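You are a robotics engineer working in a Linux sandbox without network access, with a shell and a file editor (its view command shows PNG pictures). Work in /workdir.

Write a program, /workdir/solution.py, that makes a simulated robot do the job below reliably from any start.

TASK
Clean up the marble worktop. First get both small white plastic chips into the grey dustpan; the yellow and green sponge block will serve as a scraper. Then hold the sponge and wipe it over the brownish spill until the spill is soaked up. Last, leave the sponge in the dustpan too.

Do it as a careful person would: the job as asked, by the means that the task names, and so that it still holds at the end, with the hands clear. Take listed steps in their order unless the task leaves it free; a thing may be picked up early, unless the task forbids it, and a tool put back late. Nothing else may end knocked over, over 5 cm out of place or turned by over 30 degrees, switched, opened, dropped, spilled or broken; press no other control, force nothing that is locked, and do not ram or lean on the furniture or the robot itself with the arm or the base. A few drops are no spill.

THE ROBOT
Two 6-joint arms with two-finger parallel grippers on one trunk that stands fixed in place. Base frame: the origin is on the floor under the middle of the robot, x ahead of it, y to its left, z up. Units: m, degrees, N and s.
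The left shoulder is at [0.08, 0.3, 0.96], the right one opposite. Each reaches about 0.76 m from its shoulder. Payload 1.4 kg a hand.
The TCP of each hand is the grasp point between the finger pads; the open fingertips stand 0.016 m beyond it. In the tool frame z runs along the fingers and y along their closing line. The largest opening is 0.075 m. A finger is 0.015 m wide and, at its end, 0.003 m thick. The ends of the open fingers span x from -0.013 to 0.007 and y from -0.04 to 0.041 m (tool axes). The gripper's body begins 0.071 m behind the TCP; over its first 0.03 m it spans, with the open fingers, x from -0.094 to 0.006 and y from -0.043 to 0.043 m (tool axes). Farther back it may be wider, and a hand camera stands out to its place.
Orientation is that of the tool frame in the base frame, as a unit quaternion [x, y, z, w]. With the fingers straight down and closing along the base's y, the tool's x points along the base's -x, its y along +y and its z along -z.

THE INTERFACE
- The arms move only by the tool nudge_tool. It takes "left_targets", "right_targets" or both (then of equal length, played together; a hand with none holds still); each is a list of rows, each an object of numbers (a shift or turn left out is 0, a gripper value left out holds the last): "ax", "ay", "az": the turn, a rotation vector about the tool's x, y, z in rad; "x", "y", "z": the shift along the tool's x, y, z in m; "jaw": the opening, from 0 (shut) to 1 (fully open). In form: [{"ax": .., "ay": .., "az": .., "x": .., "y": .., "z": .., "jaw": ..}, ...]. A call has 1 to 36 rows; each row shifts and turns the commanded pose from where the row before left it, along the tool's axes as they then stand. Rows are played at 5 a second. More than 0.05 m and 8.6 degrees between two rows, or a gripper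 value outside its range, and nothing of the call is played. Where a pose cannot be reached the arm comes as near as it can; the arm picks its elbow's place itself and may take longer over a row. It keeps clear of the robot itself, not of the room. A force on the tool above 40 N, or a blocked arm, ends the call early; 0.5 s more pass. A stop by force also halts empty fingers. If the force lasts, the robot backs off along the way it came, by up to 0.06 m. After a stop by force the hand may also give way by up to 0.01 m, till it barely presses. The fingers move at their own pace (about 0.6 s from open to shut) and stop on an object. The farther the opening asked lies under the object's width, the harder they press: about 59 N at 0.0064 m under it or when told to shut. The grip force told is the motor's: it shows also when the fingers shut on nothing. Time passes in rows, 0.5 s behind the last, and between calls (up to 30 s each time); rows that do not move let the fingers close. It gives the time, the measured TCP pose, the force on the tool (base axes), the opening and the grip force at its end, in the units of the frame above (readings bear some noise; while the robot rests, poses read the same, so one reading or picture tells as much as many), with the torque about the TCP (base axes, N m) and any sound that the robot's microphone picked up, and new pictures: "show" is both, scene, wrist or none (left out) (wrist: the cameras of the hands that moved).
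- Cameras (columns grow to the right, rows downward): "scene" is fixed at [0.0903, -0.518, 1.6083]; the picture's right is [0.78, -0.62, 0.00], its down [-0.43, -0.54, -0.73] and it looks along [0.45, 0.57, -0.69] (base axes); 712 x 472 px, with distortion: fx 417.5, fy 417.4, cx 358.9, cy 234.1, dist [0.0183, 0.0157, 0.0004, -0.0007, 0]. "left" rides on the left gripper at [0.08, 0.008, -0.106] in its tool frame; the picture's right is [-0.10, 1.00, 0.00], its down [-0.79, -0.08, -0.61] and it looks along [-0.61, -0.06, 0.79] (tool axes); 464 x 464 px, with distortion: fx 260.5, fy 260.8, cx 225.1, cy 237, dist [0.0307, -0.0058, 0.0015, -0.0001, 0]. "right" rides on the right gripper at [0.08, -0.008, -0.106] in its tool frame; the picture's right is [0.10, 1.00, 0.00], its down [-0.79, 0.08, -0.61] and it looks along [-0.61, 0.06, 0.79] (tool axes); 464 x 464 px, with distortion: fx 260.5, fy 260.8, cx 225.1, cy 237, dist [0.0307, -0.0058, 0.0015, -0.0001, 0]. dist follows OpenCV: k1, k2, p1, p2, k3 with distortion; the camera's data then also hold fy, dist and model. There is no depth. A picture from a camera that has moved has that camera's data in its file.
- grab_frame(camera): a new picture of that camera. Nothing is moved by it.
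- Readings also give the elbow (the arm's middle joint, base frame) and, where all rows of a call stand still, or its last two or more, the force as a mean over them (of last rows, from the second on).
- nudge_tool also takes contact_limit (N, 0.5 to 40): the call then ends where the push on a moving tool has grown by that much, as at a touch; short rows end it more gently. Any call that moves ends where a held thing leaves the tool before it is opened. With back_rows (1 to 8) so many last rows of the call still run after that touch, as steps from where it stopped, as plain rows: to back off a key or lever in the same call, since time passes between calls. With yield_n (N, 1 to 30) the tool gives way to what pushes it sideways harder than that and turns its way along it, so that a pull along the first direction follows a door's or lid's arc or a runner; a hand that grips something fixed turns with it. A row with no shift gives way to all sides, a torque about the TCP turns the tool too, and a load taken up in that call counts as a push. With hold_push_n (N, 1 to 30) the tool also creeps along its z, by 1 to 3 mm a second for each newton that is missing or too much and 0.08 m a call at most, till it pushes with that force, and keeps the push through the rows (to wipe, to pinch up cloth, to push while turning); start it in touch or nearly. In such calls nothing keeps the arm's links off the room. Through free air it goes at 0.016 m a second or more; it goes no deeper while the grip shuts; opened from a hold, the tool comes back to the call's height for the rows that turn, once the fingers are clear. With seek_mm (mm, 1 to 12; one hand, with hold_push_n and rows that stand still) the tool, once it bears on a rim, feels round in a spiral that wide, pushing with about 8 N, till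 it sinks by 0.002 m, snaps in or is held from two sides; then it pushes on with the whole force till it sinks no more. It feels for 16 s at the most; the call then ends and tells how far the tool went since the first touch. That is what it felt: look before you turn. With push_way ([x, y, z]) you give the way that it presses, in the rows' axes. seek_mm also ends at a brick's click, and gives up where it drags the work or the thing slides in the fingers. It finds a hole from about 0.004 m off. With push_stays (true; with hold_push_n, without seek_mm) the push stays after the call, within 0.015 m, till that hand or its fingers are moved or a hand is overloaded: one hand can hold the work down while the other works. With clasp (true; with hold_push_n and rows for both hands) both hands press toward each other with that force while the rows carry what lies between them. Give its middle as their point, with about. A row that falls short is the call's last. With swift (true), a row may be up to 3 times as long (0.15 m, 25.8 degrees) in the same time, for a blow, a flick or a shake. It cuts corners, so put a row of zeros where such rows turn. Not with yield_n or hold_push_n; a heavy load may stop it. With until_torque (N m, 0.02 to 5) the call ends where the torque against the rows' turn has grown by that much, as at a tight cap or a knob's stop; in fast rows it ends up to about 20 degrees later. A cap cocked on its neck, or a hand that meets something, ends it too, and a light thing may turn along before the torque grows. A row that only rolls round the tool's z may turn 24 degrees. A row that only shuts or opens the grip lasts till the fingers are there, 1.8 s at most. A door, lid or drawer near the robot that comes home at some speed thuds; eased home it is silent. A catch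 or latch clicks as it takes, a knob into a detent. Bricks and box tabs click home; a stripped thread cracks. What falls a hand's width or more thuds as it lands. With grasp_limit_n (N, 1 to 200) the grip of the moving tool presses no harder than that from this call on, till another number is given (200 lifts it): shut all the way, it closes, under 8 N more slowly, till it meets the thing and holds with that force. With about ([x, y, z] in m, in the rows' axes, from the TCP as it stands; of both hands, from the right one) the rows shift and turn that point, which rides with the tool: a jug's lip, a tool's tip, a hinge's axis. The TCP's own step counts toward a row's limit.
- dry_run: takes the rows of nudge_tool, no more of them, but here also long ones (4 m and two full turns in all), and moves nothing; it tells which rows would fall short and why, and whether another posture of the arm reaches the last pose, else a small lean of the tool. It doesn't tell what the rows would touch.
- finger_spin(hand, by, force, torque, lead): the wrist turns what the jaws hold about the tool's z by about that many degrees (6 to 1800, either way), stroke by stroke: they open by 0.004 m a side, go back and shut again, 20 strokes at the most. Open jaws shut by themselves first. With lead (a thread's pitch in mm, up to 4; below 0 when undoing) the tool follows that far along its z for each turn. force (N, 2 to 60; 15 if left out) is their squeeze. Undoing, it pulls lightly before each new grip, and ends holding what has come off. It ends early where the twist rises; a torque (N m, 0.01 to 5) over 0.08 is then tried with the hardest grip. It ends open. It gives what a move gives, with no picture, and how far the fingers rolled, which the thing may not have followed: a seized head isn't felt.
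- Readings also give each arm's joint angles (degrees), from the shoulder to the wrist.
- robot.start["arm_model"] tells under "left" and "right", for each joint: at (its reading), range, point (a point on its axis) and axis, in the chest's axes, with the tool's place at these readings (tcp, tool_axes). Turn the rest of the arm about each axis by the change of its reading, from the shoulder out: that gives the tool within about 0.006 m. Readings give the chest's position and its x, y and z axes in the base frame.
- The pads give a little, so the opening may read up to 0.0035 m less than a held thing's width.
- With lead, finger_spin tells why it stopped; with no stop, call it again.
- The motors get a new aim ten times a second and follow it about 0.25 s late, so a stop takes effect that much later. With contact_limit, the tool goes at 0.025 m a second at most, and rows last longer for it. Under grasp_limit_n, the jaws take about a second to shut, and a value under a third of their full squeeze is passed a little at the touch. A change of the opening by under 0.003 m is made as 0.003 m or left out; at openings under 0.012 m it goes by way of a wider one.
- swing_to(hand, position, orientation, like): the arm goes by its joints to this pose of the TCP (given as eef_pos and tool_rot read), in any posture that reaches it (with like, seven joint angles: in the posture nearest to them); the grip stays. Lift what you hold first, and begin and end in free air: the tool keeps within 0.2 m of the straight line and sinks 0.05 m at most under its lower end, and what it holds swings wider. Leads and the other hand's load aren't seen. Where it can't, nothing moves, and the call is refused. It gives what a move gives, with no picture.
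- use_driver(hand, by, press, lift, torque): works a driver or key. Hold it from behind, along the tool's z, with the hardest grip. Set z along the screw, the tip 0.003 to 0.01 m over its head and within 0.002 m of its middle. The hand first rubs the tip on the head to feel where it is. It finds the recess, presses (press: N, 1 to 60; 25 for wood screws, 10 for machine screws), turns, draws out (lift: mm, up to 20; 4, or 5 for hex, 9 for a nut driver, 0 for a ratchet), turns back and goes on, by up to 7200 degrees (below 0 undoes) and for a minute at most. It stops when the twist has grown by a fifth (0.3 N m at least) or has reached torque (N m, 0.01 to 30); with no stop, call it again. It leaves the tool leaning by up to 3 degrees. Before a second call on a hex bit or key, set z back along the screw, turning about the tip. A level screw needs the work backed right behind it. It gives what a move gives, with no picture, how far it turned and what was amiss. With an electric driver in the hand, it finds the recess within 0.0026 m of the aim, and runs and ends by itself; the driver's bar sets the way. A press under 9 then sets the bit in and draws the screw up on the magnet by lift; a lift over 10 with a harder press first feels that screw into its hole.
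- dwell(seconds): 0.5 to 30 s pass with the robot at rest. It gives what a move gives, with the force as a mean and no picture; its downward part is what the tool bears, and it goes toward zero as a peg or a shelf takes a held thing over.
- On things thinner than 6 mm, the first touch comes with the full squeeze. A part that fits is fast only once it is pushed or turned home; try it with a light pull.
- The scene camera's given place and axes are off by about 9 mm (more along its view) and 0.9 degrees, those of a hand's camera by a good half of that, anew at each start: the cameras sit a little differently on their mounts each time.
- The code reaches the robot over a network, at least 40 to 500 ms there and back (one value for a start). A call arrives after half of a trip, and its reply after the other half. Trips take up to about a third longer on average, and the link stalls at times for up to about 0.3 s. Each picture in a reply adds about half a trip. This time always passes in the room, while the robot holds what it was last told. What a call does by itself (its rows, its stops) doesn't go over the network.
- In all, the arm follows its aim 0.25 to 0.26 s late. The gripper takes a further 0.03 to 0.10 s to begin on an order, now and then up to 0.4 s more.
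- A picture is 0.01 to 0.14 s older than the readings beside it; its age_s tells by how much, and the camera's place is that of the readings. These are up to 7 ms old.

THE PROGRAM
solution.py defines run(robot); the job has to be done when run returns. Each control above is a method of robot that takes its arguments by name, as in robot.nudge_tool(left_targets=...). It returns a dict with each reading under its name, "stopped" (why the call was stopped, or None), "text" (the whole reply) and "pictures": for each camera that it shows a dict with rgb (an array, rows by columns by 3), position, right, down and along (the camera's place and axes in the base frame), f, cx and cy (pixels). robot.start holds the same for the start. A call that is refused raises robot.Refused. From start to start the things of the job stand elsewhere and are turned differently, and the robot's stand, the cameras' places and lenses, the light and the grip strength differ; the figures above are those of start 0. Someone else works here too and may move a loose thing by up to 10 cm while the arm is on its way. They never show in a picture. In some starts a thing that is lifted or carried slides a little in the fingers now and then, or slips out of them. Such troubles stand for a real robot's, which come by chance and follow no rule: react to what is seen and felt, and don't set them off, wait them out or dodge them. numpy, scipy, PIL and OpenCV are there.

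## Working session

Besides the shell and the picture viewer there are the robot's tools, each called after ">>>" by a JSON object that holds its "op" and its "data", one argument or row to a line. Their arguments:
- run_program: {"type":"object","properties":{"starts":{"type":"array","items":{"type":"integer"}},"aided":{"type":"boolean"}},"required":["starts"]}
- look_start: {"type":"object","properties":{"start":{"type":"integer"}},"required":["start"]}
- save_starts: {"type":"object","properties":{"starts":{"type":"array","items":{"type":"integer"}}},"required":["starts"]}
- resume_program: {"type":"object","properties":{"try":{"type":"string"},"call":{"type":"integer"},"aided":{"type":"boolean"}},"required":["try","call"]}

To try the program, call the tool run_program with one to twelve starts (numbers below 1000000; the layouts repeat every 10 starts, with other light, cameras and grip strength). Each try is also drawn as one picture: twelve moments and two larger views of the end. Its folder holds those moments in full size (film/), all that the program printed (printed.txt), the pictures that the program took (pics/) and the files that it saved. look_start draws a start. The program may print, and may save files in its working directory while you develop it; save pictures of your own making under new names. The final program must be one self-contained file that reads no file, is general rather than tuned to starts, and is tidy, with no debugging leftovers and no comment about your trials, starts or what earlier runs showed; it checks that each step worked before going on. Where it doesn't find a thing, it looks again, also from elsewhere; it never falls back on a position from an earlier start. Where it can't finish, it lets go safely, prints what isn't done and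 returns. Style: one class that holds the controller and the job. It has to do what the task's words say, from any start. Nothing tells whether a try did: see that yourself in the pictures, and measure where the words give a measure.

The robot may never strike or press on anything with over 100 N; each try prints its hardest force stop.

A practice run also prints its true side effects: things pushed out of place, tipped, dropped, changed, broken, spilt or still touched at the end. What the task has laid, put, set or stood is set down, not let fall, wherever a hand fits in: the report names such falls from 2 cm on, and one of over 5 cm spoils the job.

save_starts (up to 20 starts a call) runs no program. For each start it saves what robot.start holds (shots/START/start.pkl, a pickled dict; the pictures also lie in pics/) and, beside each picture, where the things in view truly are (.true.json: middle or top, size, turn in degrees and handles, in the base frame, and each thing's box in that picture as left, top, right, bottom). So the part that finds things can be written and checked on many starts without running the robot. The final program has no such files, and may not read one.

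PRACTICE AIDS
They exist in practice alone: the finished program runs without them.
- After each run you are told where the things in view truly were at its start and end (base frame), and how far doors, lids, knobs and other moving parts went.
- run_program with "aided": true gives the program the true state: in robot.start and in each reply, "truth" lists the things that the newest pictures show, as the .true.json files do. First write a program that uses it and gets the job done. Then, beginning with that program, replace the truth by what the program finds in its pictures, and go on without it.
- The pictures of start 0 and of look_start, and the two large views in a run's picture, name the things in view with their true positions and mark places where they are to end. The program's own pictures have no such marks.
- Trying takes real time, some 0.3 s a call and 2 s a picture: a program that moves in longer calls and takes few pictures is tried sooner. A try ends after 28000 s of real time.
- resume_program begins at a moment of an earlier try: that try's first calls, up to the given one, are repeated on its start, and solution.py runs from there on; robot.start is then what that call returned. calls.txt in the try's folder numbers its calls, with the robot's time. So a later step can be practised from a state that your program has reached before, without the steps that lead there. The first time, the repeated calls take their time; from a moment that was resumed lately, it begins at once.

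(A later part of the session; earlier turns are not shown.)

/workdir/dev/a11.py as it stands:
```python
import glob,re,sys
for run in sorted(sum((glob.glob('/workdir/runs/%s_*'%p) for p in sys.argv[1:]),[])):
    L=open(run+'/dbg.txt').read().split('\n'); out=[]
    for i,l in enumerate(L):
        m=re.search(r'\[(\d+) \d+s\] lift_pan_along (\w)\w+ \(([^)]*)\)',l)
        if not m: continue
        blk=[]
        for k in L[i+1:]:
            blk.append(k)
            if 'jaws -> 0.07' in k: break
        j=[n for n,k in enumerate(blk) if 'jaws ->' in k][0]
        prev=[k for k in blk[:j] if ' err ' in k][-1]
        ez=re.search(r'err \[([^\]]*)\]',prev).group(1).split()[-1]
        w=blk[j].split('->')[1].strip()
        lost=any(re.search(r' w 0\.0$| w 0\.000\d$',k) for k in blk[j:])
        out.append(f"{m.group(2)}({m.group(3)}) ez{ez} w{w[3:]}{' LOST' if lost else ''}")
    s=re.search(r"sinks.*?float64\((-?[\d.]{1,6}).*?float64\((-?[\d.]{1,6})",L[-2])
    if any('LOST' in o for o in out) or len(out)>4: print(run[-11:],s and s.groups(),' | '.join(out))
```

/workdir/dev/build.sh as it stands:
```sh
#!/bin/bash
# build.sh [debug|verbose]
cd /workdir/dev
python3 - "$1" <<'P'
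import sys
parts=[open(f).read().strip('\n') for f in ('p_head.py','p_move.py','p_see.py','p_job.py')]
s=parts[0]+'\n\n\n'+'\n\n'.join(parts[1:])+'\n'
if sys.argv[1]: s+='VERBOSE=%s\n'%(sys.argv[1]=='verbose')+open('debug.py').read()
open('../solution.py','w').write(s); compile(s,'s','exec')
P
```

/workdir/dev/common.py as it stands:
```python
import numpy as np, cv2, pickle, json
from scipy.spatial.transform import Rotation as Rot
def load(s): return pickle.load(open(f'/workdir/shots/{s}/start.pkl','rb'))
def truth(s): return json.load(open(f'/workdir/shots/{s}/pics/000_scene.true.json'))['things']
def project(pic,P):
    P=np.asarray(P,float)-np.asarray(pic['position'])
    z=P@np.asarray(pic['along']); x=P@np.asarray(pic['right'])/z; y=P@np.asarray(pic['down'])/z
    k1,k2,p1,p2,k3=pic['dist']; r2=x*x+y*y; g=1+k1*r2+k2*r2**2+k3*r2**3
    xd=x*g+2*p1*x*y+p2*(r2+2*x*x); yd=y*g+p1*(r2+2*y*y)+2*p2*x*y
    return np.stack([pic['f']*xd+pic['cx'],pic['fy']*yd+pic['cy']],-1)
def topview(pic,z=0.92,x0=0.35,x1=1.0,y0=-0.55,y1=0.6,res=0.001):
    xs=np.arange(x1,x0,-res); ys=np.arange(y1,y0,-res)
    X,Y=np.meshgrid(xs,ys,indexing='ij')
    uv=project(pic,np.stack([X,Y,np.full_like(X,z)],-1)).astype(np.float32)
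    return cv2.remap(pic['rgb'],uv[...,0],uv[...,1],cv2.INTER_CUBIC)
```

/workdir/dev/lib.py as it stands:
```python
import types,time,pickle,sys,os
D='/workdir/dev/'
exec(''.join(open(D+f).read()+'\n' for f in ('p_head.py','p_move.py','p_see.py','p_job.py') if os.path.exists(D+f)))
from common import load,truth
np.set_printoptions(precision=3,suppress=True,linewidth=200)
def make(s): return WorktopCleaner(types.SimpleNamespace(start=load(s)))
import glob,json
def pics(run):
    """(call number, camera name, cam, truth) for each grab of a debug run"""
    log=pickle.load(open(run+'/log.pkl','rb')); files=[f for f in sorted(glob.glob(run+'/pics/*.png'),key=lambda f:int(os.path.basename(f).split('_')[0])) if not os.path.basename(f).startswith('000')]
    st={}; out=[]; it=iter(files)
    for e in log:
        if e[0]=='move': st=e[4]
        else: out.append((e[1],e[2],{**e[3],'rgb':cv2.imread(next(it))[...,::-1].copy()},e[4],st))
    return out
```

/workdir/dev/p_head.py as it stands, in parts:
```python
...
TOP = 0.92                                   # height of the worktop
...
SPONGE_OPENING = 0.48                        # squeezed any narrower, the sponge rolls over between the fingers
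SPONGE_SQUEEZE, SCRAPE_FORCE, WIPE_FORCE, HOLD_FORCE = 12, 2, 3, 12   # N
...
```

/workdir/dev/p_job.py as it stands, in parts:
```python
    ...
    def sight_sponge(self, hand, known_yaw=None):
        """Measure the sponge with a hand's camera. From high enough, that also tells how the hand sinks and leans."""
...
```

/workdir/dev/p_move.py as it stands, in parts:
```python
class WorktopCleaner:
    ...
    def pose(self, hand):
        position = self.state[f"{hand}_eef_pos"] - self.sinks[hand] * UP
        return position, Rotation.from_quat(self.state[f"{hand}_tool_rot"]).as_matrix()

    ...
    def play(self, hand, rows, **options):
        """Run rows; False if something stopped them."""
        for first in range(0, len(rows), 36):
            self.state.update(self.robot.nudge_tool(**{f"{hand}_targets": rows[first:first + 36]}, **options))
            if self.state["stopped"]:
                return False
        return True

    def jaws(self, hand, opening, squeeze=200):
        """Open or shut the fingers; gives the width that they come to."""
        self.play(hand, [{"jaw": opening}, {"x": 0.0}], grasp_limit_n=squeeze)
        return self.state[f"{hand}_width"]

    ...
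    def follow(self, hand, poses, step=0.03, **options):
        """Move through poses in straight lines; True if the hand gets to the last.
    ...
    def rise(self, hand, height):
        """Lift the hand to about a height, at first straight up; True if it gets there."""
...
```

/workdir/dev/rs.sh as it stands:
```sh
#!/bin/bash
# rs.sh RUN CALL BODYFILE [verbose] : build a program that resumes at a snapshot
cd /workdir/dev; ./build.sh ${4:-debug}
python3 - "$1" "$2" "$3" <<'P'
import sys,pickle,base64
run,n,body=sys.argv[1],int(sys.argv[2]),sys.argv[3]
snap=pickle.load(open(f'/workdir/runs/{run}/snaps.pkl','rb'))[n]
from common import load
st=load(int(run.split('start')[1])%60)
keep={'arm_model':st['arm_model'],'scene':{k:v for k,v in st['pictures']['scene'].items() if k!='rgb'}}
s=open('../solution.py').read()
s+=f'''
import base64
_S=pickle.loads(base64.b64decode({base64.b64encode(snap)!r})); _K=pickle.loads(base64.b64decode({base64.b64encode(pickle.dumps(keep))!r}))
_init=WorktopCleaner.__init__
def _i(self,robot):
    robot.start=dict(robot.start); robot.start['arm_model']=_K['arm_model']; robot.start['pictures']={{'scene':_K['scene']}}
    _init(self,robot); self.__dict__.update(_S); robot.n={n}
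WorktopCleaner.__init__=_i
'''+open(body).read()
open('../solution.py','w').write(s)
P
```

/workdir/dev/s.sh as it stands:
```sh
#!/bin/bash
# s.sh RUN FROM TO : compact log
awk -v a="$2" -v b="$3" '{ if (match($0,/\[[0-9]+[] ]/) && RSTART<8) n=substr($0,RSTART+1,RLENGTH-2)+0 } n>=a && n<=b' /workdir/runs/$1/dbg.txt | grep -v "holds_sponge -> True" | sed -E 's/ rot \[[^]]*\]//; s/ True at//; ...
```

View /tmp/v.png

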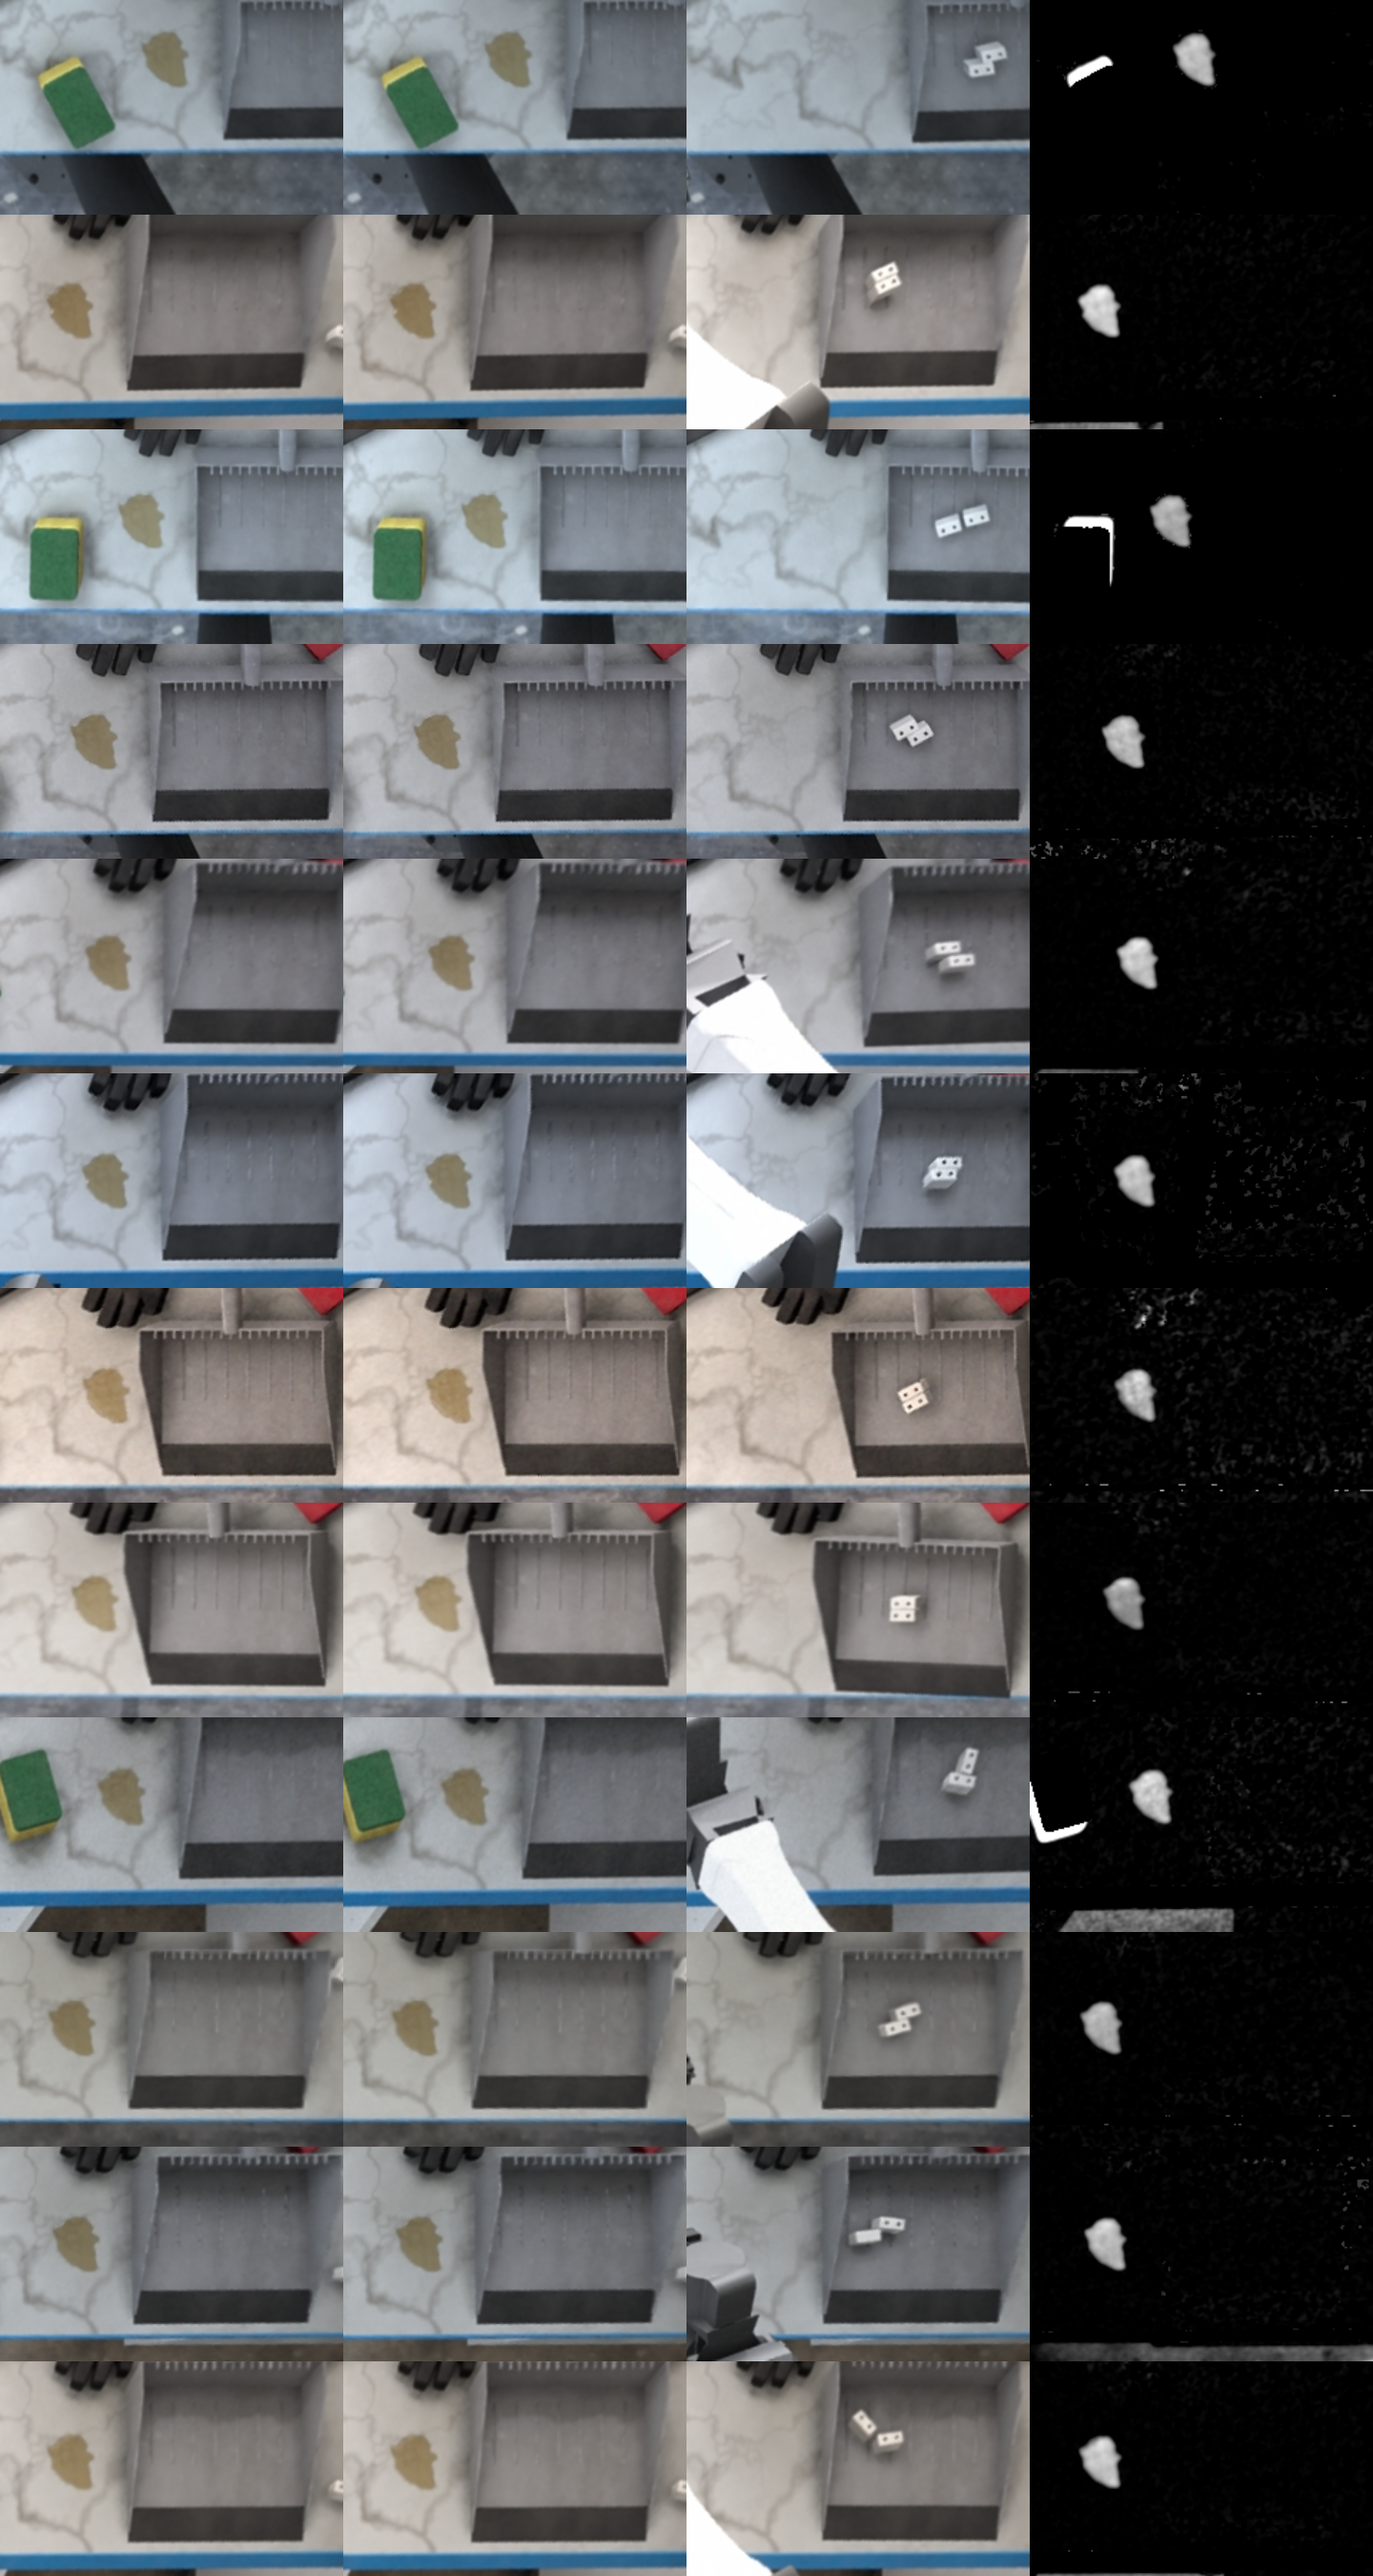

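```bash
cd /workdir/dev && for r in 041_start65 041_start66 041_start1001; do echo == $r; grep -n "take_sponge\|lay_sponge\|locate_sponge\|nudge_sponge\|move_pan\|scrape_once" /workdir/runs/$r/dbg.txt | sed -E 's/^[0-9]+: *//; s/\(\(.*//' | cut -c1-60 | tr '\n' ';'; echo; done; python3 a11.py 040 041 | tail -30
```

```text
== 041_start65
[32 38s] lay_sponge left 0.515 0.45 10;[32 38s] take_sponge left ;[51 63s] move_pan ;[91 131s] lay_sponge left 0.495 -0.105 -15;[91 131s] take_sponge left ;[124 181s] take_sponge right ;[139 202s] scrape_once [ 0.644 -0.318  0.92 ] <(23, 3)>;[169 255s] scrape_once [ 0.658 -0.204  0.92 ] <(23, 3)>;[196 305s] lay_sponge right 0.495 -0.105 -15;[206 321s] lay_sponge left 0.515 0.45 10;[206 321s] take_sponge left ;[231 358s] move_pan ;[269 424s] take_sponge left ;[310 496s] lay_sponge left 0.5395 -0.04652 1;[320 510s] locate_sponge left;[325 518s] lay_sponge left 0.5396 -0.04664 -13.75;[325 518s] take_sponge left ;[345 545s] locate_sponge left;
== 041_start66
[20 26s] nudge_sponge left;[36 42s] lay_sponge left 0.5095 0.45 10;[36 42s] take_sponge left ;[56 67s] move_pan ;[97 132s] lay_sponge left 0.4895 -0.11 -15;[97 132s] take_sponge left ;[131 180s] take_sponge right ;[150 202s] scrape_once [ 0.662 -0.288  0.92 ] <(23, 3)>;[179 251s] scrape_once [ 0.466 -0.247  0.92 ] <(23, 3)>;[209 302s] lay_sponge right 0.4868 -0.115 -15;[221 318s] lay_sponge left 0.5168 0.45 10;[221 318s] take_sponge left ;[251 356s] move_pan ;[290 418s] take_sponge left ;[335 491s] lay_sponge left 0.5277 -0.05308 -2.25;[344 504s] locate_sponge left;
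== 041_start1001
[46 59s] lay_sponge left 0.5705 0.45 10;[46 59s] take_sponge left ;[66 86s] move_pan ;[107 158s] lay_sponge left 0.5305 -0.12 -30;[107 158s] take_sponge left ;[141 213s] take_sponge right ;[159 237s] scrape_once [ 0.642 -0.277  0.92 ] <(23, 3)>;[184 287s] scrape_once [ 0.548 -0.389  0.92 ] <(23, 3)>;[212 340s] lay_sponge right 0.5288 -0.105 -30;[223 360s] lay_sponge left 0.5688 0.45 10;[223 360s] take_sponge left ;[234 380s] lay_sponge right 0.5288 -0.105 -30;[234 380s] take_sponge right ;[300 467s] move_pan ;[338 535s] take_sponge left ;[379 607s] lay_sponge left 0.5914 -0.0004027 -14.25;[390 624s] locate_sponge left;
040_start68 ('0.0052', '0.0006') l(0.13, 36) ez-4. w026 | r(0.115, 38) ez1. w026 | r(0.13, 43) ez3. w177 | r(0.095, 45) ez2. w026 | l(0.095, 45) ez-0. w026
040_start88 ('0.0168', '0.0160') l(0.13, 36) ez3. w028 | r(0.115, 38) ez1. w028 | r(0.11, 44) ez-1. w028 | l(0.13, 36) ez1. w028 | l(0.13, 36) ez7. w028
041_start67 ('0.0017', '0.0080') l(0.13, 36) ez5. w027 LOST | l(0.13, 36) ez3. w027 | r(0.13, 36) ez2. w027 | r(0.115, 38) ez-4. w027 | l(0.13, 36) ez1. w027
041_start70 ('-0.0016', '0.0014') l(0.13, 36) ez4. w026 | r(0.13, 43) ez0. w026 | r(0.11, 44) ez-1. w026 | l(0.13, 36) ez-0. w026 LOST | l(0.13, 36) ez-1. w026
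```

```bash
cd /workdir/dev && ./s.sh 041_start65 310 350 | grep -v "^ *\[[0-9]*\] [lr] \[" | head -40; echo; ./s.sh 041_start66 14 36 | head -50; echo;  ./s.sh 041_start1001 212 280 | grep -v "^ *\[[0-9]*\] [lr] \[" | head -60
```

```text
[310] find_pan -> [0.569 -0.016 1.] 
[310] chips_in -> ([0.563 0.015 0.92], [0.578 0.018 0.92]) 
[310] spot_in_pan -> [0.539 -0.046 1.] 
[310 496s] lay_sponge left 0.5395 -0.04652 1
 T sponge [0.525, -0.06, 0.958] 0.978
 [316 507s] let_go left
 [317] jaws -> 0.0749 
 T sponge [0.524, -0.05, 0.968] 0.989
 [320] sight_sponge -> {at=[0.534 -0.037 0.953], yaw=1.132, lean=[0.146 -0.015], standing=False, whole=True, misfit=0.00421, doubt=0.006215} 
[320 510s] locate_sponge left
 T sponge [0.533, 0.317, 0.936] 0.952
 [323] sponge_in -> {at=[0.534 0.319 0.92], yaw=37.25, lean=[0. 0.], standing=False, whole=True, misfit=0.01133, doubt=0.01067} 
[324] find_pan -> [0.569 -0.016 1.25] 
[325] find_pan -> [0.569 -0.016 1.25] 
[325] chips_in -> ([0.564 0.013 0.92], [0.578 0.018 0.92]) 
[325] spot_in_pan -> [0.54 -0.047 -13.75] 
[325 518s] lay_sponge left 0.5396 -0.04664 -13.75
 [325 518s] take_sponge left ((42, 0.012), (45, 0.012), (45, 0.026))
 [329] sight_sponge -> {at=[0.537 0.322 0.92], yaw=34.88, lean=[-0.043 -0.023], standing=False, whole=True, misfit=0.004449, doubt=0.004647} 
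 [329 525s] grip_sponge left 34.88 (42, 0.012)
 [331] sight_sponge -> {at=[0.538 0.321 0.92], yaw=33.23, lean=[-0.002 0.], standing=False, whole=True, misfit=0.004568, doubt=0.004383} 
 [333] jaws -> 0.0409 
 T sponge [0.53, 0.32, 0.955] 0.975
 T sponge [0.526, -0.058, 0.965] 0.985
 [342 542s] let_go left
 [343] jaws -> 0.0749 
 T sponge [0.529, -0.054, 0.942] 0.96
 [345] sight_sponge -> {at=[0.543 -0.048 0.924], yaw=165.3, lean=[0.003 -0.078], standing=False, whole=True, misfit=0.004428, doubt=0.004915} 
[345 545s] locate_sponge left
 [349] sponge_in -> {at=[0.526 -0.046 0.92], yaw=166.4, lean=[0. 0.], standing=False, whole=True, misfit=0.004201, doubt=0.003954} 
[350] find_pan -> [0.569 -0.016 1.25] 
mounts {'left': array([0.008, -0.004, -0.002]), 'right': array([-0.01 , -0.003, 0.005])} leans {'left': array([1.415, -8.271, -1.065]), 'right': array

 [14] r [0.417 -0.304 1.024] err [-5. -5. -1.] F [-8.7, -0.3, -5.7] w 0.0749
 [15] jaws -> 0.0149 
 [17] jaws -> 0.0746 
[19] r [0.164 -0.523 1.027] err [-1. 4. 2.] F [2.7, -2.3, 2.7] w 0.0746
[19 26s] align_scene_camera left
 [20] sponge_in -> {at=[0.577 0.423 0.92], yaw=130.2, lean=[0. 0.], standing=False, whole=True, misfit=0.00729, doubt=0.006861} 
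 [20 26s] nudge_sponge left
 [21] l [0.553 0.424 1.027] err [-0. 7. 2.] F [7.4, 2.3, 3.4] w 0.0749
 [22] l [0.549 0.418 0.992] err [-4. 0. -8.] F [11.2, 3.7, 4.2] w 0.0749
 [23] sight_sponge -> {at=[0.581 0.405 0.92], yaw=134.4, lean=[0.012 0.053], standing=False, whole=True, misfit=0.003792, doubt=0.004073} 
 [24] l [0.539 0.414 1.022] err [5. -0. -3.] F [10.2, 2.6, 4.7] w 0.0749
 [25] l [0.526 0.402 1.026] err [-2. -2. 1.] F [-3.2, -3.4, -3.7] w 0.0749
 [26] l [0.555 0.411 1.01] err [-2. -0. 10.] F [-9.5, -4.3, -5.1] w 0.0749
 [27] l [0.558 0.41 0.997] err [0. -1. 2.] F [3.7, 2.6, 2.9] w 0.0749
 [28] sight_sponge -> {at=[0.576 0.404 0.92], yaw=-45.32, lean=[-0.077 -0.01], standing=False, whole=True, misfit=0.001697, doubt=0.002141} 
 [29] l [0.544 0.407 1.02] err [2. 0. -5.] F [5.1, 2.8, 2.2] w 0.0749
 [30] l [0.17 0.527 1.025] err [4. 0. -0.] F [1.3, -0.4, -0.9] w 0.0749
 [31] sponge_in -> {at=[0.578 0.423 0.92], yaw=130.4, lean=[0. 0.], standing=False, whole=True, misfit=0.006392, doubt=0.006016} 
 [32] find_edge -> [0.01 0.439] 
[33] find_pan -> [0.564 -0.009 0.] 
[34] chips_in -> ([0.652 -0.283 0.92], [0.457 -0.238 0.92]) 
[36] spill_in -> <(706, 3)> 
[36 42s] lay_sponge left 0.5095 0.45 10
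 [36 42s] take_sponge left ((36, 0.012), (42, 0.012), (30, 0.012), (22, 0.012))

 [212] find_pan -> [0.607 0.003 84.25] 
 [212] chips_in -> ([0.594 0.019 0.92], [0.574 0.001 0.92]) 
[212] handover_spot -> [0.529 -0.105 -30.] 
[212 340s] lay_sponge right 0.5288 -0.105 -30
 T sponge [0.526, -0.114, 0.948] 0.97
 [218 350s] let_go right
 [219] jaws -> 0.0749 
 T sponge [0.53, -0.112, 0.939] 0.958
 [221] sight_sponge -> {at=[0.532 -0.109 0.924], yaw=151, lean=[-0.13 0.052], standing=False, whole=True, misfit=0.002342, doubt=0.003602} 
[223 360s] lay_sponge left 0.5688 0.45 10
 [223 360s] take_sponge left ((36, 0.012), (42, 0.012), (30, 0.012), (45, 0.012))
 [227] sight_sponge -> {at=[0.524 -0.132 0.927], yaw=-28.5, lean=[0.054 -0.033], standing=False, whole=True, misfit=0.002259, doubt=0.003056} 
 [231] sight_sponge -> {at=[0.522 -0.131 0.925], yaw=150.6, lean=[0.002 -0.017], standing=False, whole=True, misfit=0.002392, doubt=0.002566} 
 [234] handover_spot -> [0.529 -0.105 -30.] 
 [234 380s] lay_sponge right 0.5288 -0.105 -30
 [234 380s] take_sponge right ((36, 0.012), (42, 0.012), (30, 0.012), (45, 0.012))
 [238] sight_sponge -> {at=[0.534 -0.112 0.924], yaw=-27.55, lean=[0.002 0.007], standing=False, whole=True, misfit=0.001895, doubt=0.001958} 
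 [243] sight_sponge -> {at=[0.533 -0.106 0.924], yaw=-27.39, lean=[-0. 0.002], standing=False, whole=True, misfit=0.002305, doubt=0.002301} 
 [243 392s] grip_sponge right -27.39 (36, 0.012)
 [246] sight_sponge -> {at=[0.533 -0.109 0.927], yaw=-28.26, lean=[0. 0.001], standing=False, whole=True, misfit=0.002367, doubt=0.002507} 
 [249] sight_sponge -> {at=[0.533 -0.11 0.924], yaw=-28.17, lean=[0.001 0.004], standing=False, whole=True, misfit=0.001963, doubt=0.002066} 
 !! 251 stopped in row 2 (right hand): the held thing left the tool; the commanded pose is now the measured one ["right joints allow a turn about the 
 [251] jaws -> 0.036 
 T sponge [0.528, -0.115, 0.973] 0.994
 T sponge [0.522, -0.112, 0.966] 0.986
 [261 413s] let_go right
 [262] jaws -> 0.0749 
 T sponge [0.523, -0.114, 0.939] 0.958
 [264] sight_sponge -> {at=[0.525 -0.112 0.924], yaw=150.2, lean=[-0.015 0.02], standing=False, whole=True, misfit=0.002304, doubt=0.002486} 
 [271] sight_sponge -> {at=[0.516 -0.136 0.926], yaw=-30.26, lean=[-0.008 0.045], standing=False, whole=True, misfit=0.002681, doubt=0.003137} 
 [275] sight_sponge -> {at=[0.514 -0.135 0.925], yaw=149.3, lean=[-0.004 -0.011], standing=False, whole=True, misfit=0.002244, doubt=0.002412} 
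 [275 436s] grip_sponge left -30.7 (45, 0.037)
 [278] sight_sponge -> {at=[0.514 -0.131 0.923], yaw=-30.78, lean=[0. 0.001], standing=False, whole=True, misfit=0.002474, doubt=0.002495} 
 [280] sight_sponge -> {at=[0.515 -0.13 0.923], yaw=-30.57, lean=[0. 0.001], standing=False, whole=True, misfit=0.002355, doubt=0.002373} 
```

```bash
cd /workdir/dev && ./s.sh 041_start65 269 324 | tail -62; python3 - <<'E'
import sys; sys.path.insert(0,'/workdir/dev')
from lib import *
P=[p for p in pics('/workdir/runs/041_start65') if 275<p[0]<=323 and p[1]=='left']
print([p[0] for p in P])
ims=[p[2]['rgb'] for p in P]; ims=ims[:2]+ims[-6:]
while len(ims)%4: ims.append(ims[0]*0)
cv2.imwrite('/tmp/v.png',np.vstack([np.hstack(ims[i:i+4]) for i in range(0,len(ims),4)])[...,::-1])
E
```

```text
 [274] l [0.499 0.447 0.974] err [-0. -1. 3.] F [-0.9, -0.5, 2.4] w 0.0749
 [275] sight_sponge -> {at=[0.511 0.45 0.919], yaw=8.441, lean=[-0.001 -0.], standing=False, whole=True, misfit=0.003681, doubt=0.003521} 
 [276] l [0.499 0.448 0.943] err [0. -0. -1.] F [0.3, 0.1, 2.4] w 0.0749
 [277] jaws -> 0.0389 
 !! 278 stopped in row 3 (left hand): the held thing left the tool; the commanded pose is now the measured one ["left joints allow a turn about the to
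 [279] l [0.497 0.448 0.968] err [-4. -1. -10.] F [-0.4, 0.1, -2.5] w 0.0356
 T sponge [0.501, 0.453, 0.958] 0.977
[280 441s] wipe <(1546, 3)>
 [281] l [0.499 0.448 0.982] err [2. 0. 2.] F [-1.5, -0.6, -1.2] w 0.0356
 [282] l [0.518 0.169 0.986] err [1. 1. 6.] F [-2.7, 0.1, -1.2] w 0.0356
 [283] l [0.518 0.167 0.981] err [1. -1. 8.] F [0.4, 0.3, 2.7] w 0.0356
 T sponge [0.522, 0.164, 0.972] 0.992
 [285] l [0.516 0.169 0.955] err [-1. 1. -1.] F [-2.5, 1.0, 0.8] w 0.0356
 [286] l press [0.519 0.168 0.945] F [-0.7, 0.3, 3.3] w 0.036
 [287] l False at [0.546 0.164 0.939] err [29. -4. -5.] F [9.3, -1.3, 3.4] w 0.036
 [288] l [0.522 0.188 0.938] err [5. -1. -1.] F [7.1, -1.3, 4.8] w 0.0376
 [289] l [0.516 0.211 0.939] err [-1. 1. 0.] F [5.8, -0.1, 4.4] w 0.0376
 [290] l False at [0.489 0.217 0.948] err [-27. 6. -35.] F [0.7, -0.1, 0.8] w 0.0403
 [291] l [0.512 0.211 0.973] err [-4. -1. -10.] F [2.4, 0.9, 0.1] w 0.0366
 T sponge [0.516, 0.209, 0.963] 0.982
[292 467s] lookout left <(734, 3)>
 [293] l [0.504 0.446 0.983] err [1. -1. 2.] F [0.9, -0.4, -0.6] w 0.0366
 T sponge [0.509, 0.451, 0.973] 0.993
[295] spill_in -> [] 
[295 470s] wipe <(734, 3)>
 [296] l [0.514 0.168 0.984] err [-3. -0. 4.] F [-5.0, 1.6, -2.7] w 0.0366
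 [297] l [0.516 0.168 0.975] err [-1. 0. 2.] F [-2.6, 1.3, -0.6] w 0.0366
 T sponge [0.519, 0.164, 0.965] 0.985
 [299] l [0.52 0.167 0.96] err [3. -1. 4.] F [5.0, -2.0, 2.2] w 0.0366
 [300] l press [0.522 0.165 0.945] F [0.1, 0.5, 3.0] w 0.037
 [301] l False at [0.546 0.165 0.939] err [29. -3. -6.] F [7.0, -1.6, 5.3] w 0.037
 [302] l [0.522 0.187 0.938] err [5. -2. -1.] F [7.0, -1.5, 5.4] w 0.037
 [303] l [0.516 0.211 0.939] err [-1. 1. 1.] F [7.3, -0.6, 5.6] w 0.037
 [304] l False at [0.49 0.218 0.948] err [-27. 7. -35.] F [-1.6, 0.9, -2.0] w 0.037
 [305] l [0.51 0.211 0.972] err [-7. -0. -11.] F [-0.9, 0.8, -1.2] w 0.0366
 T sponge [0.514, 0.209, 0.961] 0.981
[306 493s] lookout left <(734, 3)>
 [307] l [0.507 0.446 0.985] err [4. -1. 5.] F [5.6, 1.5, 1.3] w 0.0366
 T sponge [0.511, 0.452, 0.975] 0.995
[309] spill_in -> [] 
[310] find_pan -> [0.569 -0.016 1.] 
[310] chips_in -> ([0.563 0.015 0.92], [0.578 0.018 0.92]) 
[310] spot_in_pan -> [0.539 -0.046 1.] 
[310 496s] lay_sponge left 0.5395 -0.04652 1
 [311] l [0.505 0.447 1.017] err [-2. 1. -5.] F [0.1, -0.2, -2.6] w 0.0366
 [312] l [0.502 -0.028 1.031] err [-2. 1. 9.] F [-10.0, 10.6, -6.4] w 0.0366
 [313] l [0.525 -0.05 0.972] err [-3. -3. -2.] F [5.5, -7.1, 2.3] w 0.0366
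 T sponge [0.525, -0.06, 0.958] 0.978
 [315] l [0.529 -0.049 0.959] err [2. -2. -1.] F [6.1, -8.0, 3.0] w 0.037
 [316] l [0.532 -0.049 0.952] err [5. -2. 6.] F [-0.8, -0.8, 2.3] w 0.037
 [316 507s] let_go left
 [317] jaws -> 0.0749 
 [318] l [0.519 -0.034 0.98] err [2. 2. -15.] F [1.7, -1.6, -2.9] w 0.0749
 [319] l [0.517 -0.035 1.] err [1. 1. 5.] F [3.2, -2.4, -0.2] w 0.0749
 T sponge [0.524, -0.05, 0.968] 0.989
 [320] sight_sponge -> {at=[0.534 -0.037 0.953], yaw=1.132, lean=[0.146 -0.015], standing=False, whole=True, misfit=0.00421, doubt=0.006215} 
[320 510s] locate_sponge left
 [321] l [0.504 -0.027 1.022] err [-1. -1. -3.] F [2.7, -1.1, -0.3] w 0.0749
 [322] l [0.165 0.525 1.021] err [-1. -2. -4.] F [2.3, 3.1, 1.9] w 0.0749
 T sponge [0.533, 0.317, 0.936] 0.952
 [323] sponge_in -> {at=[0.534 0.319 0.92], yaw=37.25, lean=[0. 0.], standing=False, whole=True, misfit=0.01133, doubt=0.01067} 
[324] find_pan -> [0.569 -0.016 1.25] 
[280, 284, 292, 294, 298, 306, 308, 314, 320]
```

View /tmp/v.png

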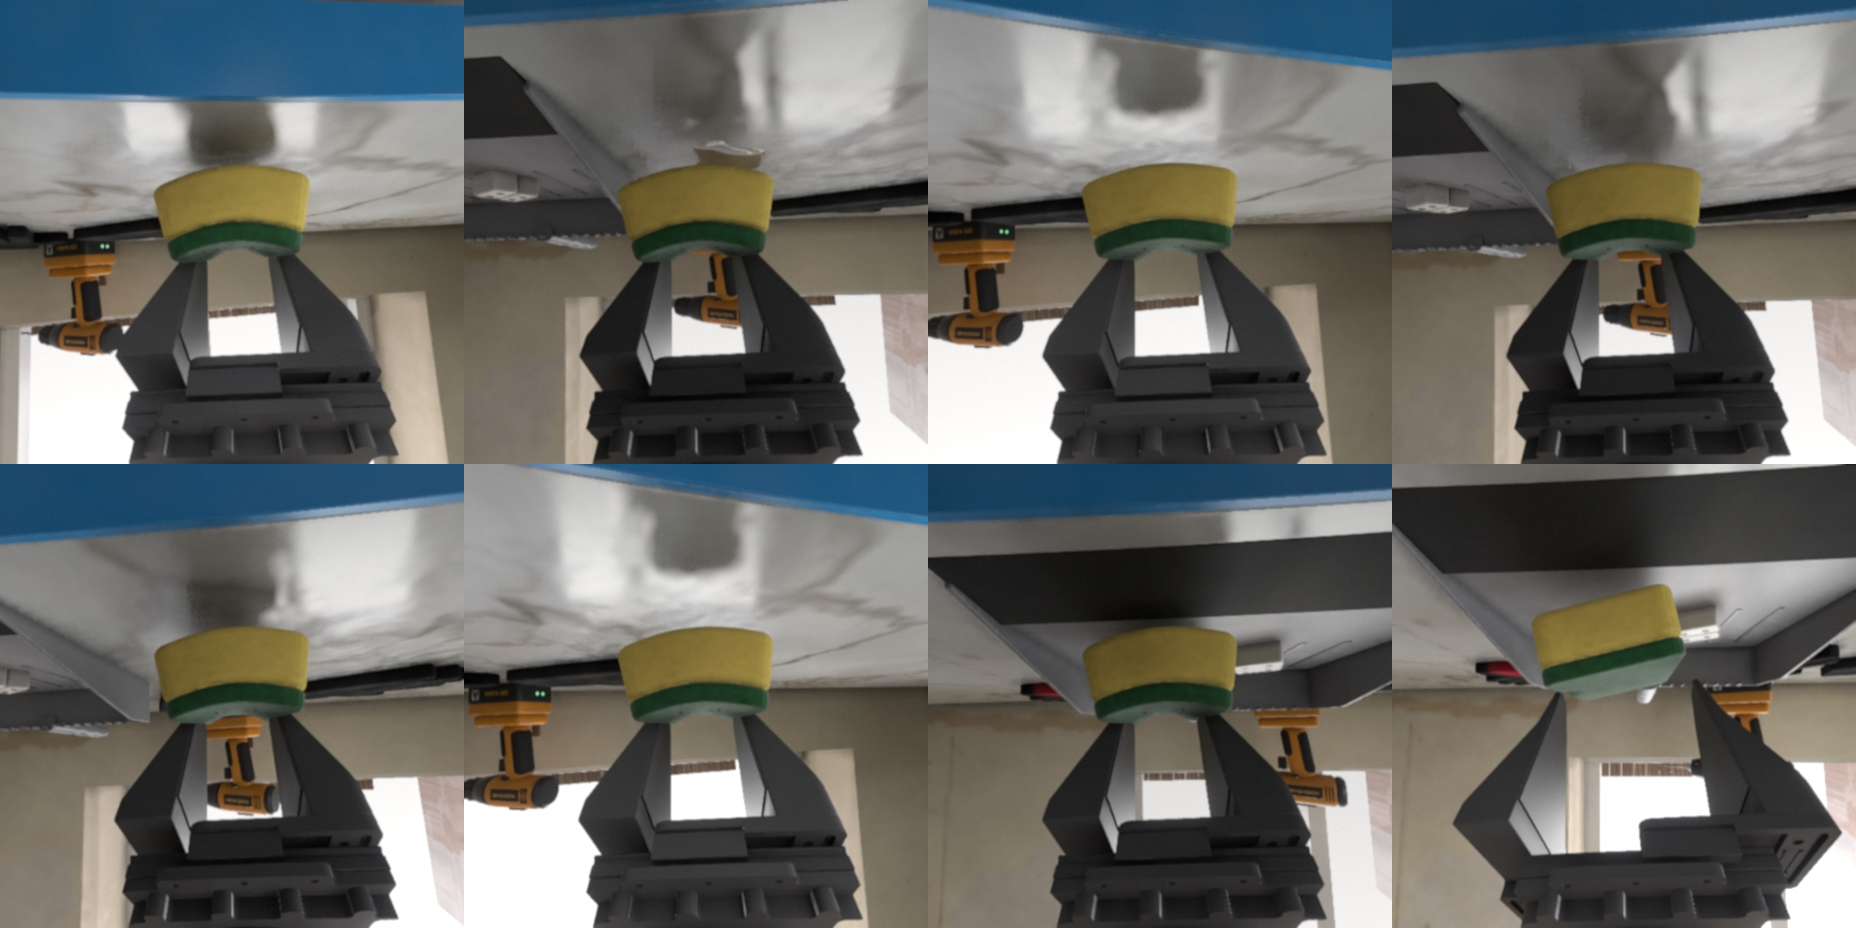

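```bash
cd /workdir/dev && cat > a22.py <<'E'
import re,glob,numpy as np
n=0; zs=[]
for f in sorted(glob.glob('/workdir/runs/0[1-4]*_start*/dbg.txt')):
    L=open(f).read().split('\n')
    for i,l in enumerate(L):
        if '] let_go' in l:
            blk=L[i:i+12]; t=[b for b in blk if 'TRUE sponge' in b]; s=[b for b in blk if 'sight_sponge' in b]
            if not s: continue
            k=blk.index(s[0]); t=[b for b in blk[:k] if 'TRUE sponge' in b]
            n+=1
            m=re.search(r'at=\[([^\]]*)\]',s[0]); z=float(m.group(1).split()[2]) if m else None
            tz=float(re.search(r'\[([^\]]*)\]',t[-1]).group(1).split(',')[2]) if t else None
            zs.append((z or 0,tz or 0))
            if (tz and tz>0.951) or (z and z>0.931) or z is None: print(f.split('/')[3],l.strip()[:28],'true z',tz,s[0].strip()[:150].replace('standing=False, ',''))
print(n)
E
python3 a22.py
```

```text
011_start1 [44 63s] let_go left true z 0.936 [47] sight_sponge -> {at=[0.569 0.449 0.936], yaw=9.991, misfit=0.00167, lean=[-0.059  0.023], whole=True}
011_start6 [106 152s] let_go left true z 0.936 [109] sight_sponge -> {at=[ 0.504 -0.07   0.932], yaw=164.6, misfit=0.001284, lean=[ 0.033 -0.013], whole=True}
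011_start6 [501 697s] let_go left true z 0.94 [504] sight_sponge -> {at=[0.606 0.033 0.936], yaw=147.2, misfit=0.002502, lean=[ 0.001 -0.009], whole=True}
011_start7 [328 606s] let_go left true z 0.966 [334] sight_sponge -> {at=[ 0.597 -0.081  0.954], yaw=59.15, misfit=0.01304, lean=[ 0.043 -0.147], whole=True}
012_start1 [46 63s] let_go left true z 0.936 [49] sight_sponge -> {at=[0.569 0.45  0.935], yaw=190.2, misfit=0.002648, lean=[0.004 0.08 ], whole=True}
014_start2 [308 602s] let_go left true z None [312] sight_sponge -> {at=[ 0.546 -0.04   0.933], yaw=149.2, lean=[ 0.012 -0.036], whole=True, misfit=0.007234, doubt=0.007577}
016_start11 [211 338s] let_go right true z 0.955 [214] sight_sponge -> {at=[ 0.514 -0.103  0.918], yaw=325.4, lean=[ 0.003 -0.029], standing=True, whole=True, misfit=0.009017, doubt=0.008881}
040_start88 [218 318s] let_go right true z 0.955 [220] sight_sponge -> {at=[ 0.543 -0.009  0.909], yaw=15.87, lean=[0.062 0.264], standing=True, whole=False, misfit=0.005998, doubt=0.01223}
041_start1001 [386 620s] let_go left true z 0.949 [390] sight_sponge -> {at=[0.594 0.017 0.934], yaw=166.9, lean=[ 0.303 -0.006], whole=True, misfit=0.002169, doubt=0.004612}
041_start65 [316 507s] let_go left true z 0.968 [320] sight_sponge -> {at=[ 0.534 -0.037  0.953], yaw=1.132, lean=[ 0.146 -0.015], whole=True, misfit=0.00421, doubt=0.006215}
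592
```

```bash
cd /workdir/dev && cat > body_h.py <<'E'
def _w(self):
    self.grip=None
    self.play("left",[{"x":0.0}])
    pos,rot=self.pose("left"); print(pos)
    for i in range(2):
        self.play("left",[{"x":0.0}]*10); self.sight_sponge("left")
    low=(np.array([0.532,-0.049,0.952]),rot)
    self.follow("left",[low],0.01); self.sight_sponge("left")
    self.jaws("left",SPONGE_OPENING,SPONGE_SQUEEZE); self.sight_sponge("left")
    self.jaws("left",1.0)
    self.rise("left",TOP+0.075); self.sight_sponge("left")
WorktopCleaner.work=_w
WorktopCleaner.clear_hand=lambda s,h: None
E
python3 - <<'E'
import pickle
p='/workdir/runs/041_start65/snaps.pkl'; s=pickle.load(open(p,'rb')); s[320]=s[295]; pickle.dump(s,open(p,'wb'))
E
./rs.sh 041_start65 320 body_h.py
```

```text
(no output)
```

>>> {"op": "resume_program", "data": {
  "try": "041_start65",
  "call": 320,
  "aided": true
}}

```text
start 65: the program ran to its end; ended at 527 s after 12 calls; force stops 0; side effects: none; picture: runs/042_start65/film.png
truly, at the start (base frame, m): corner block middle [0.661, -0.21, 0.928], turned -22.0 degrees; dustpan middle [0.628, -0.01, 0.952], turned -180.0 degrees; corner block middle [0.644, -0.325, 0.928], turned -76.0 degrees; sponge middle [0.496, 0.407, 0.936]
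truly, at the end (base frame, m): corner block middle [0.564, 0.009, 0.932], turned -62.0 degrees; dustpan middle [0.627, -0.018, 0.952], turned -179.0 degrees; corner block middle [0.58, 0.014, 0.932], turned -63.0 degrees; sponge middle [0.539, -0.062, 0.942]; work glove middle [0.78, -0.18, 0.929]; work glove middle [0.784, 0.141, 0.929]
truly, parts that move: worktop drill trigger slides from 0 (shut) to 7 (open) mm: -0 at the start, -0 to -0 on the way, -0 at the end; middle near drawer runner slides from 0 (shut) to 400 (open) mm: 0 at the start, 0 to 0 on the way, 0 at the end
undone 2 {'take_sponge': 0, 'lay_sponge': 0, 'scrape_once': 0, 'lift_pan_along': 0, 'wipe ': 0, 'holds_sponge -> False': 0, 'locate_sponge': 0, 'nudge_sponge': 0} !! 0 ['Not done: wipe up the spill; leave the sponge in the dustpan.']
```

```bash
cd /workdir/dev && cut -c1-200 /workdir/runs/042_start65/dbg.txt | head -40
```

```text
[ 0.517 -0.035  1.   ]
    TRUE sponge [0.524, -0.052, 0.967]   0.99
[323] sight_sponge -> {at=[ 0.534 -0.036  0.951], yaw=1.123, lean=[0.213 0.002], standing=False, whole=True, misfit=0.004234, doubt=0.006531}  
[325] sight_sponge -> {at=[ 0.534 -0.036  0.951], yaw=1.225, lean=[ 0.213 -0.009], standing=False, whole=True, misfit=0.004513, doubt=0.006831}  
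[326] l True at [ 0.53  -0.05   0.968] err [-2. -1. 16.] rot [ 0.6 -0.9 -0.6] F [-3.5, 3.6, 0.3] w 0.0749
    TRUE sponge [0.536, -0.063, 0.943]   0.961
[327] sight_sponge -> {at=[ 0.547 -0.059  0.929], yaw=-5.623, lean=[-0.001 -0.006], standing=False, whole=True, misfit=0.008838, doubt=0.00897}  
[328] jaws -> 0.0363  
    TRUE sponge [0.539, -0.063, 0.942]   0.96
[329] sight_sponge -> {at=[ 0.556 -0.05   0.926], yaw=16.77, lean=[-0.013 -0.001], standing=False, whole=True, misfit=0.01221, doubt=0.01236}  
[330] jaws -> 0.0749  
[331] l True at [ 0.531 -0.051  0.993] err [-1.  1. -2.] rot [-0.3  0.5  0.2] F [-6.4, 6.7, -1.9] w 0.0749
    TRUE sponge [0.539, -0.062, 0.942]   0.959
[332] sight_sponge -> {at=[ 0.553 -0.056  0.928], yaw=1.139, lean=[-0.055 -0.067], standing=False, whole=True, misfit=0.005422, doubt=0.006195}  
Not done: wipe up the spill; leave the sponge in the dustpan.
mounts {'left': array([ 0.008, -0.004, -0.002]), 'right': array([-0.01 , -0.003,  0.005])} leans {'left': array([ 0.312, -4.417, -0.053]), 'right': array([ 3.473, -0.352, -2.562])} sinks {'left': np.f
```

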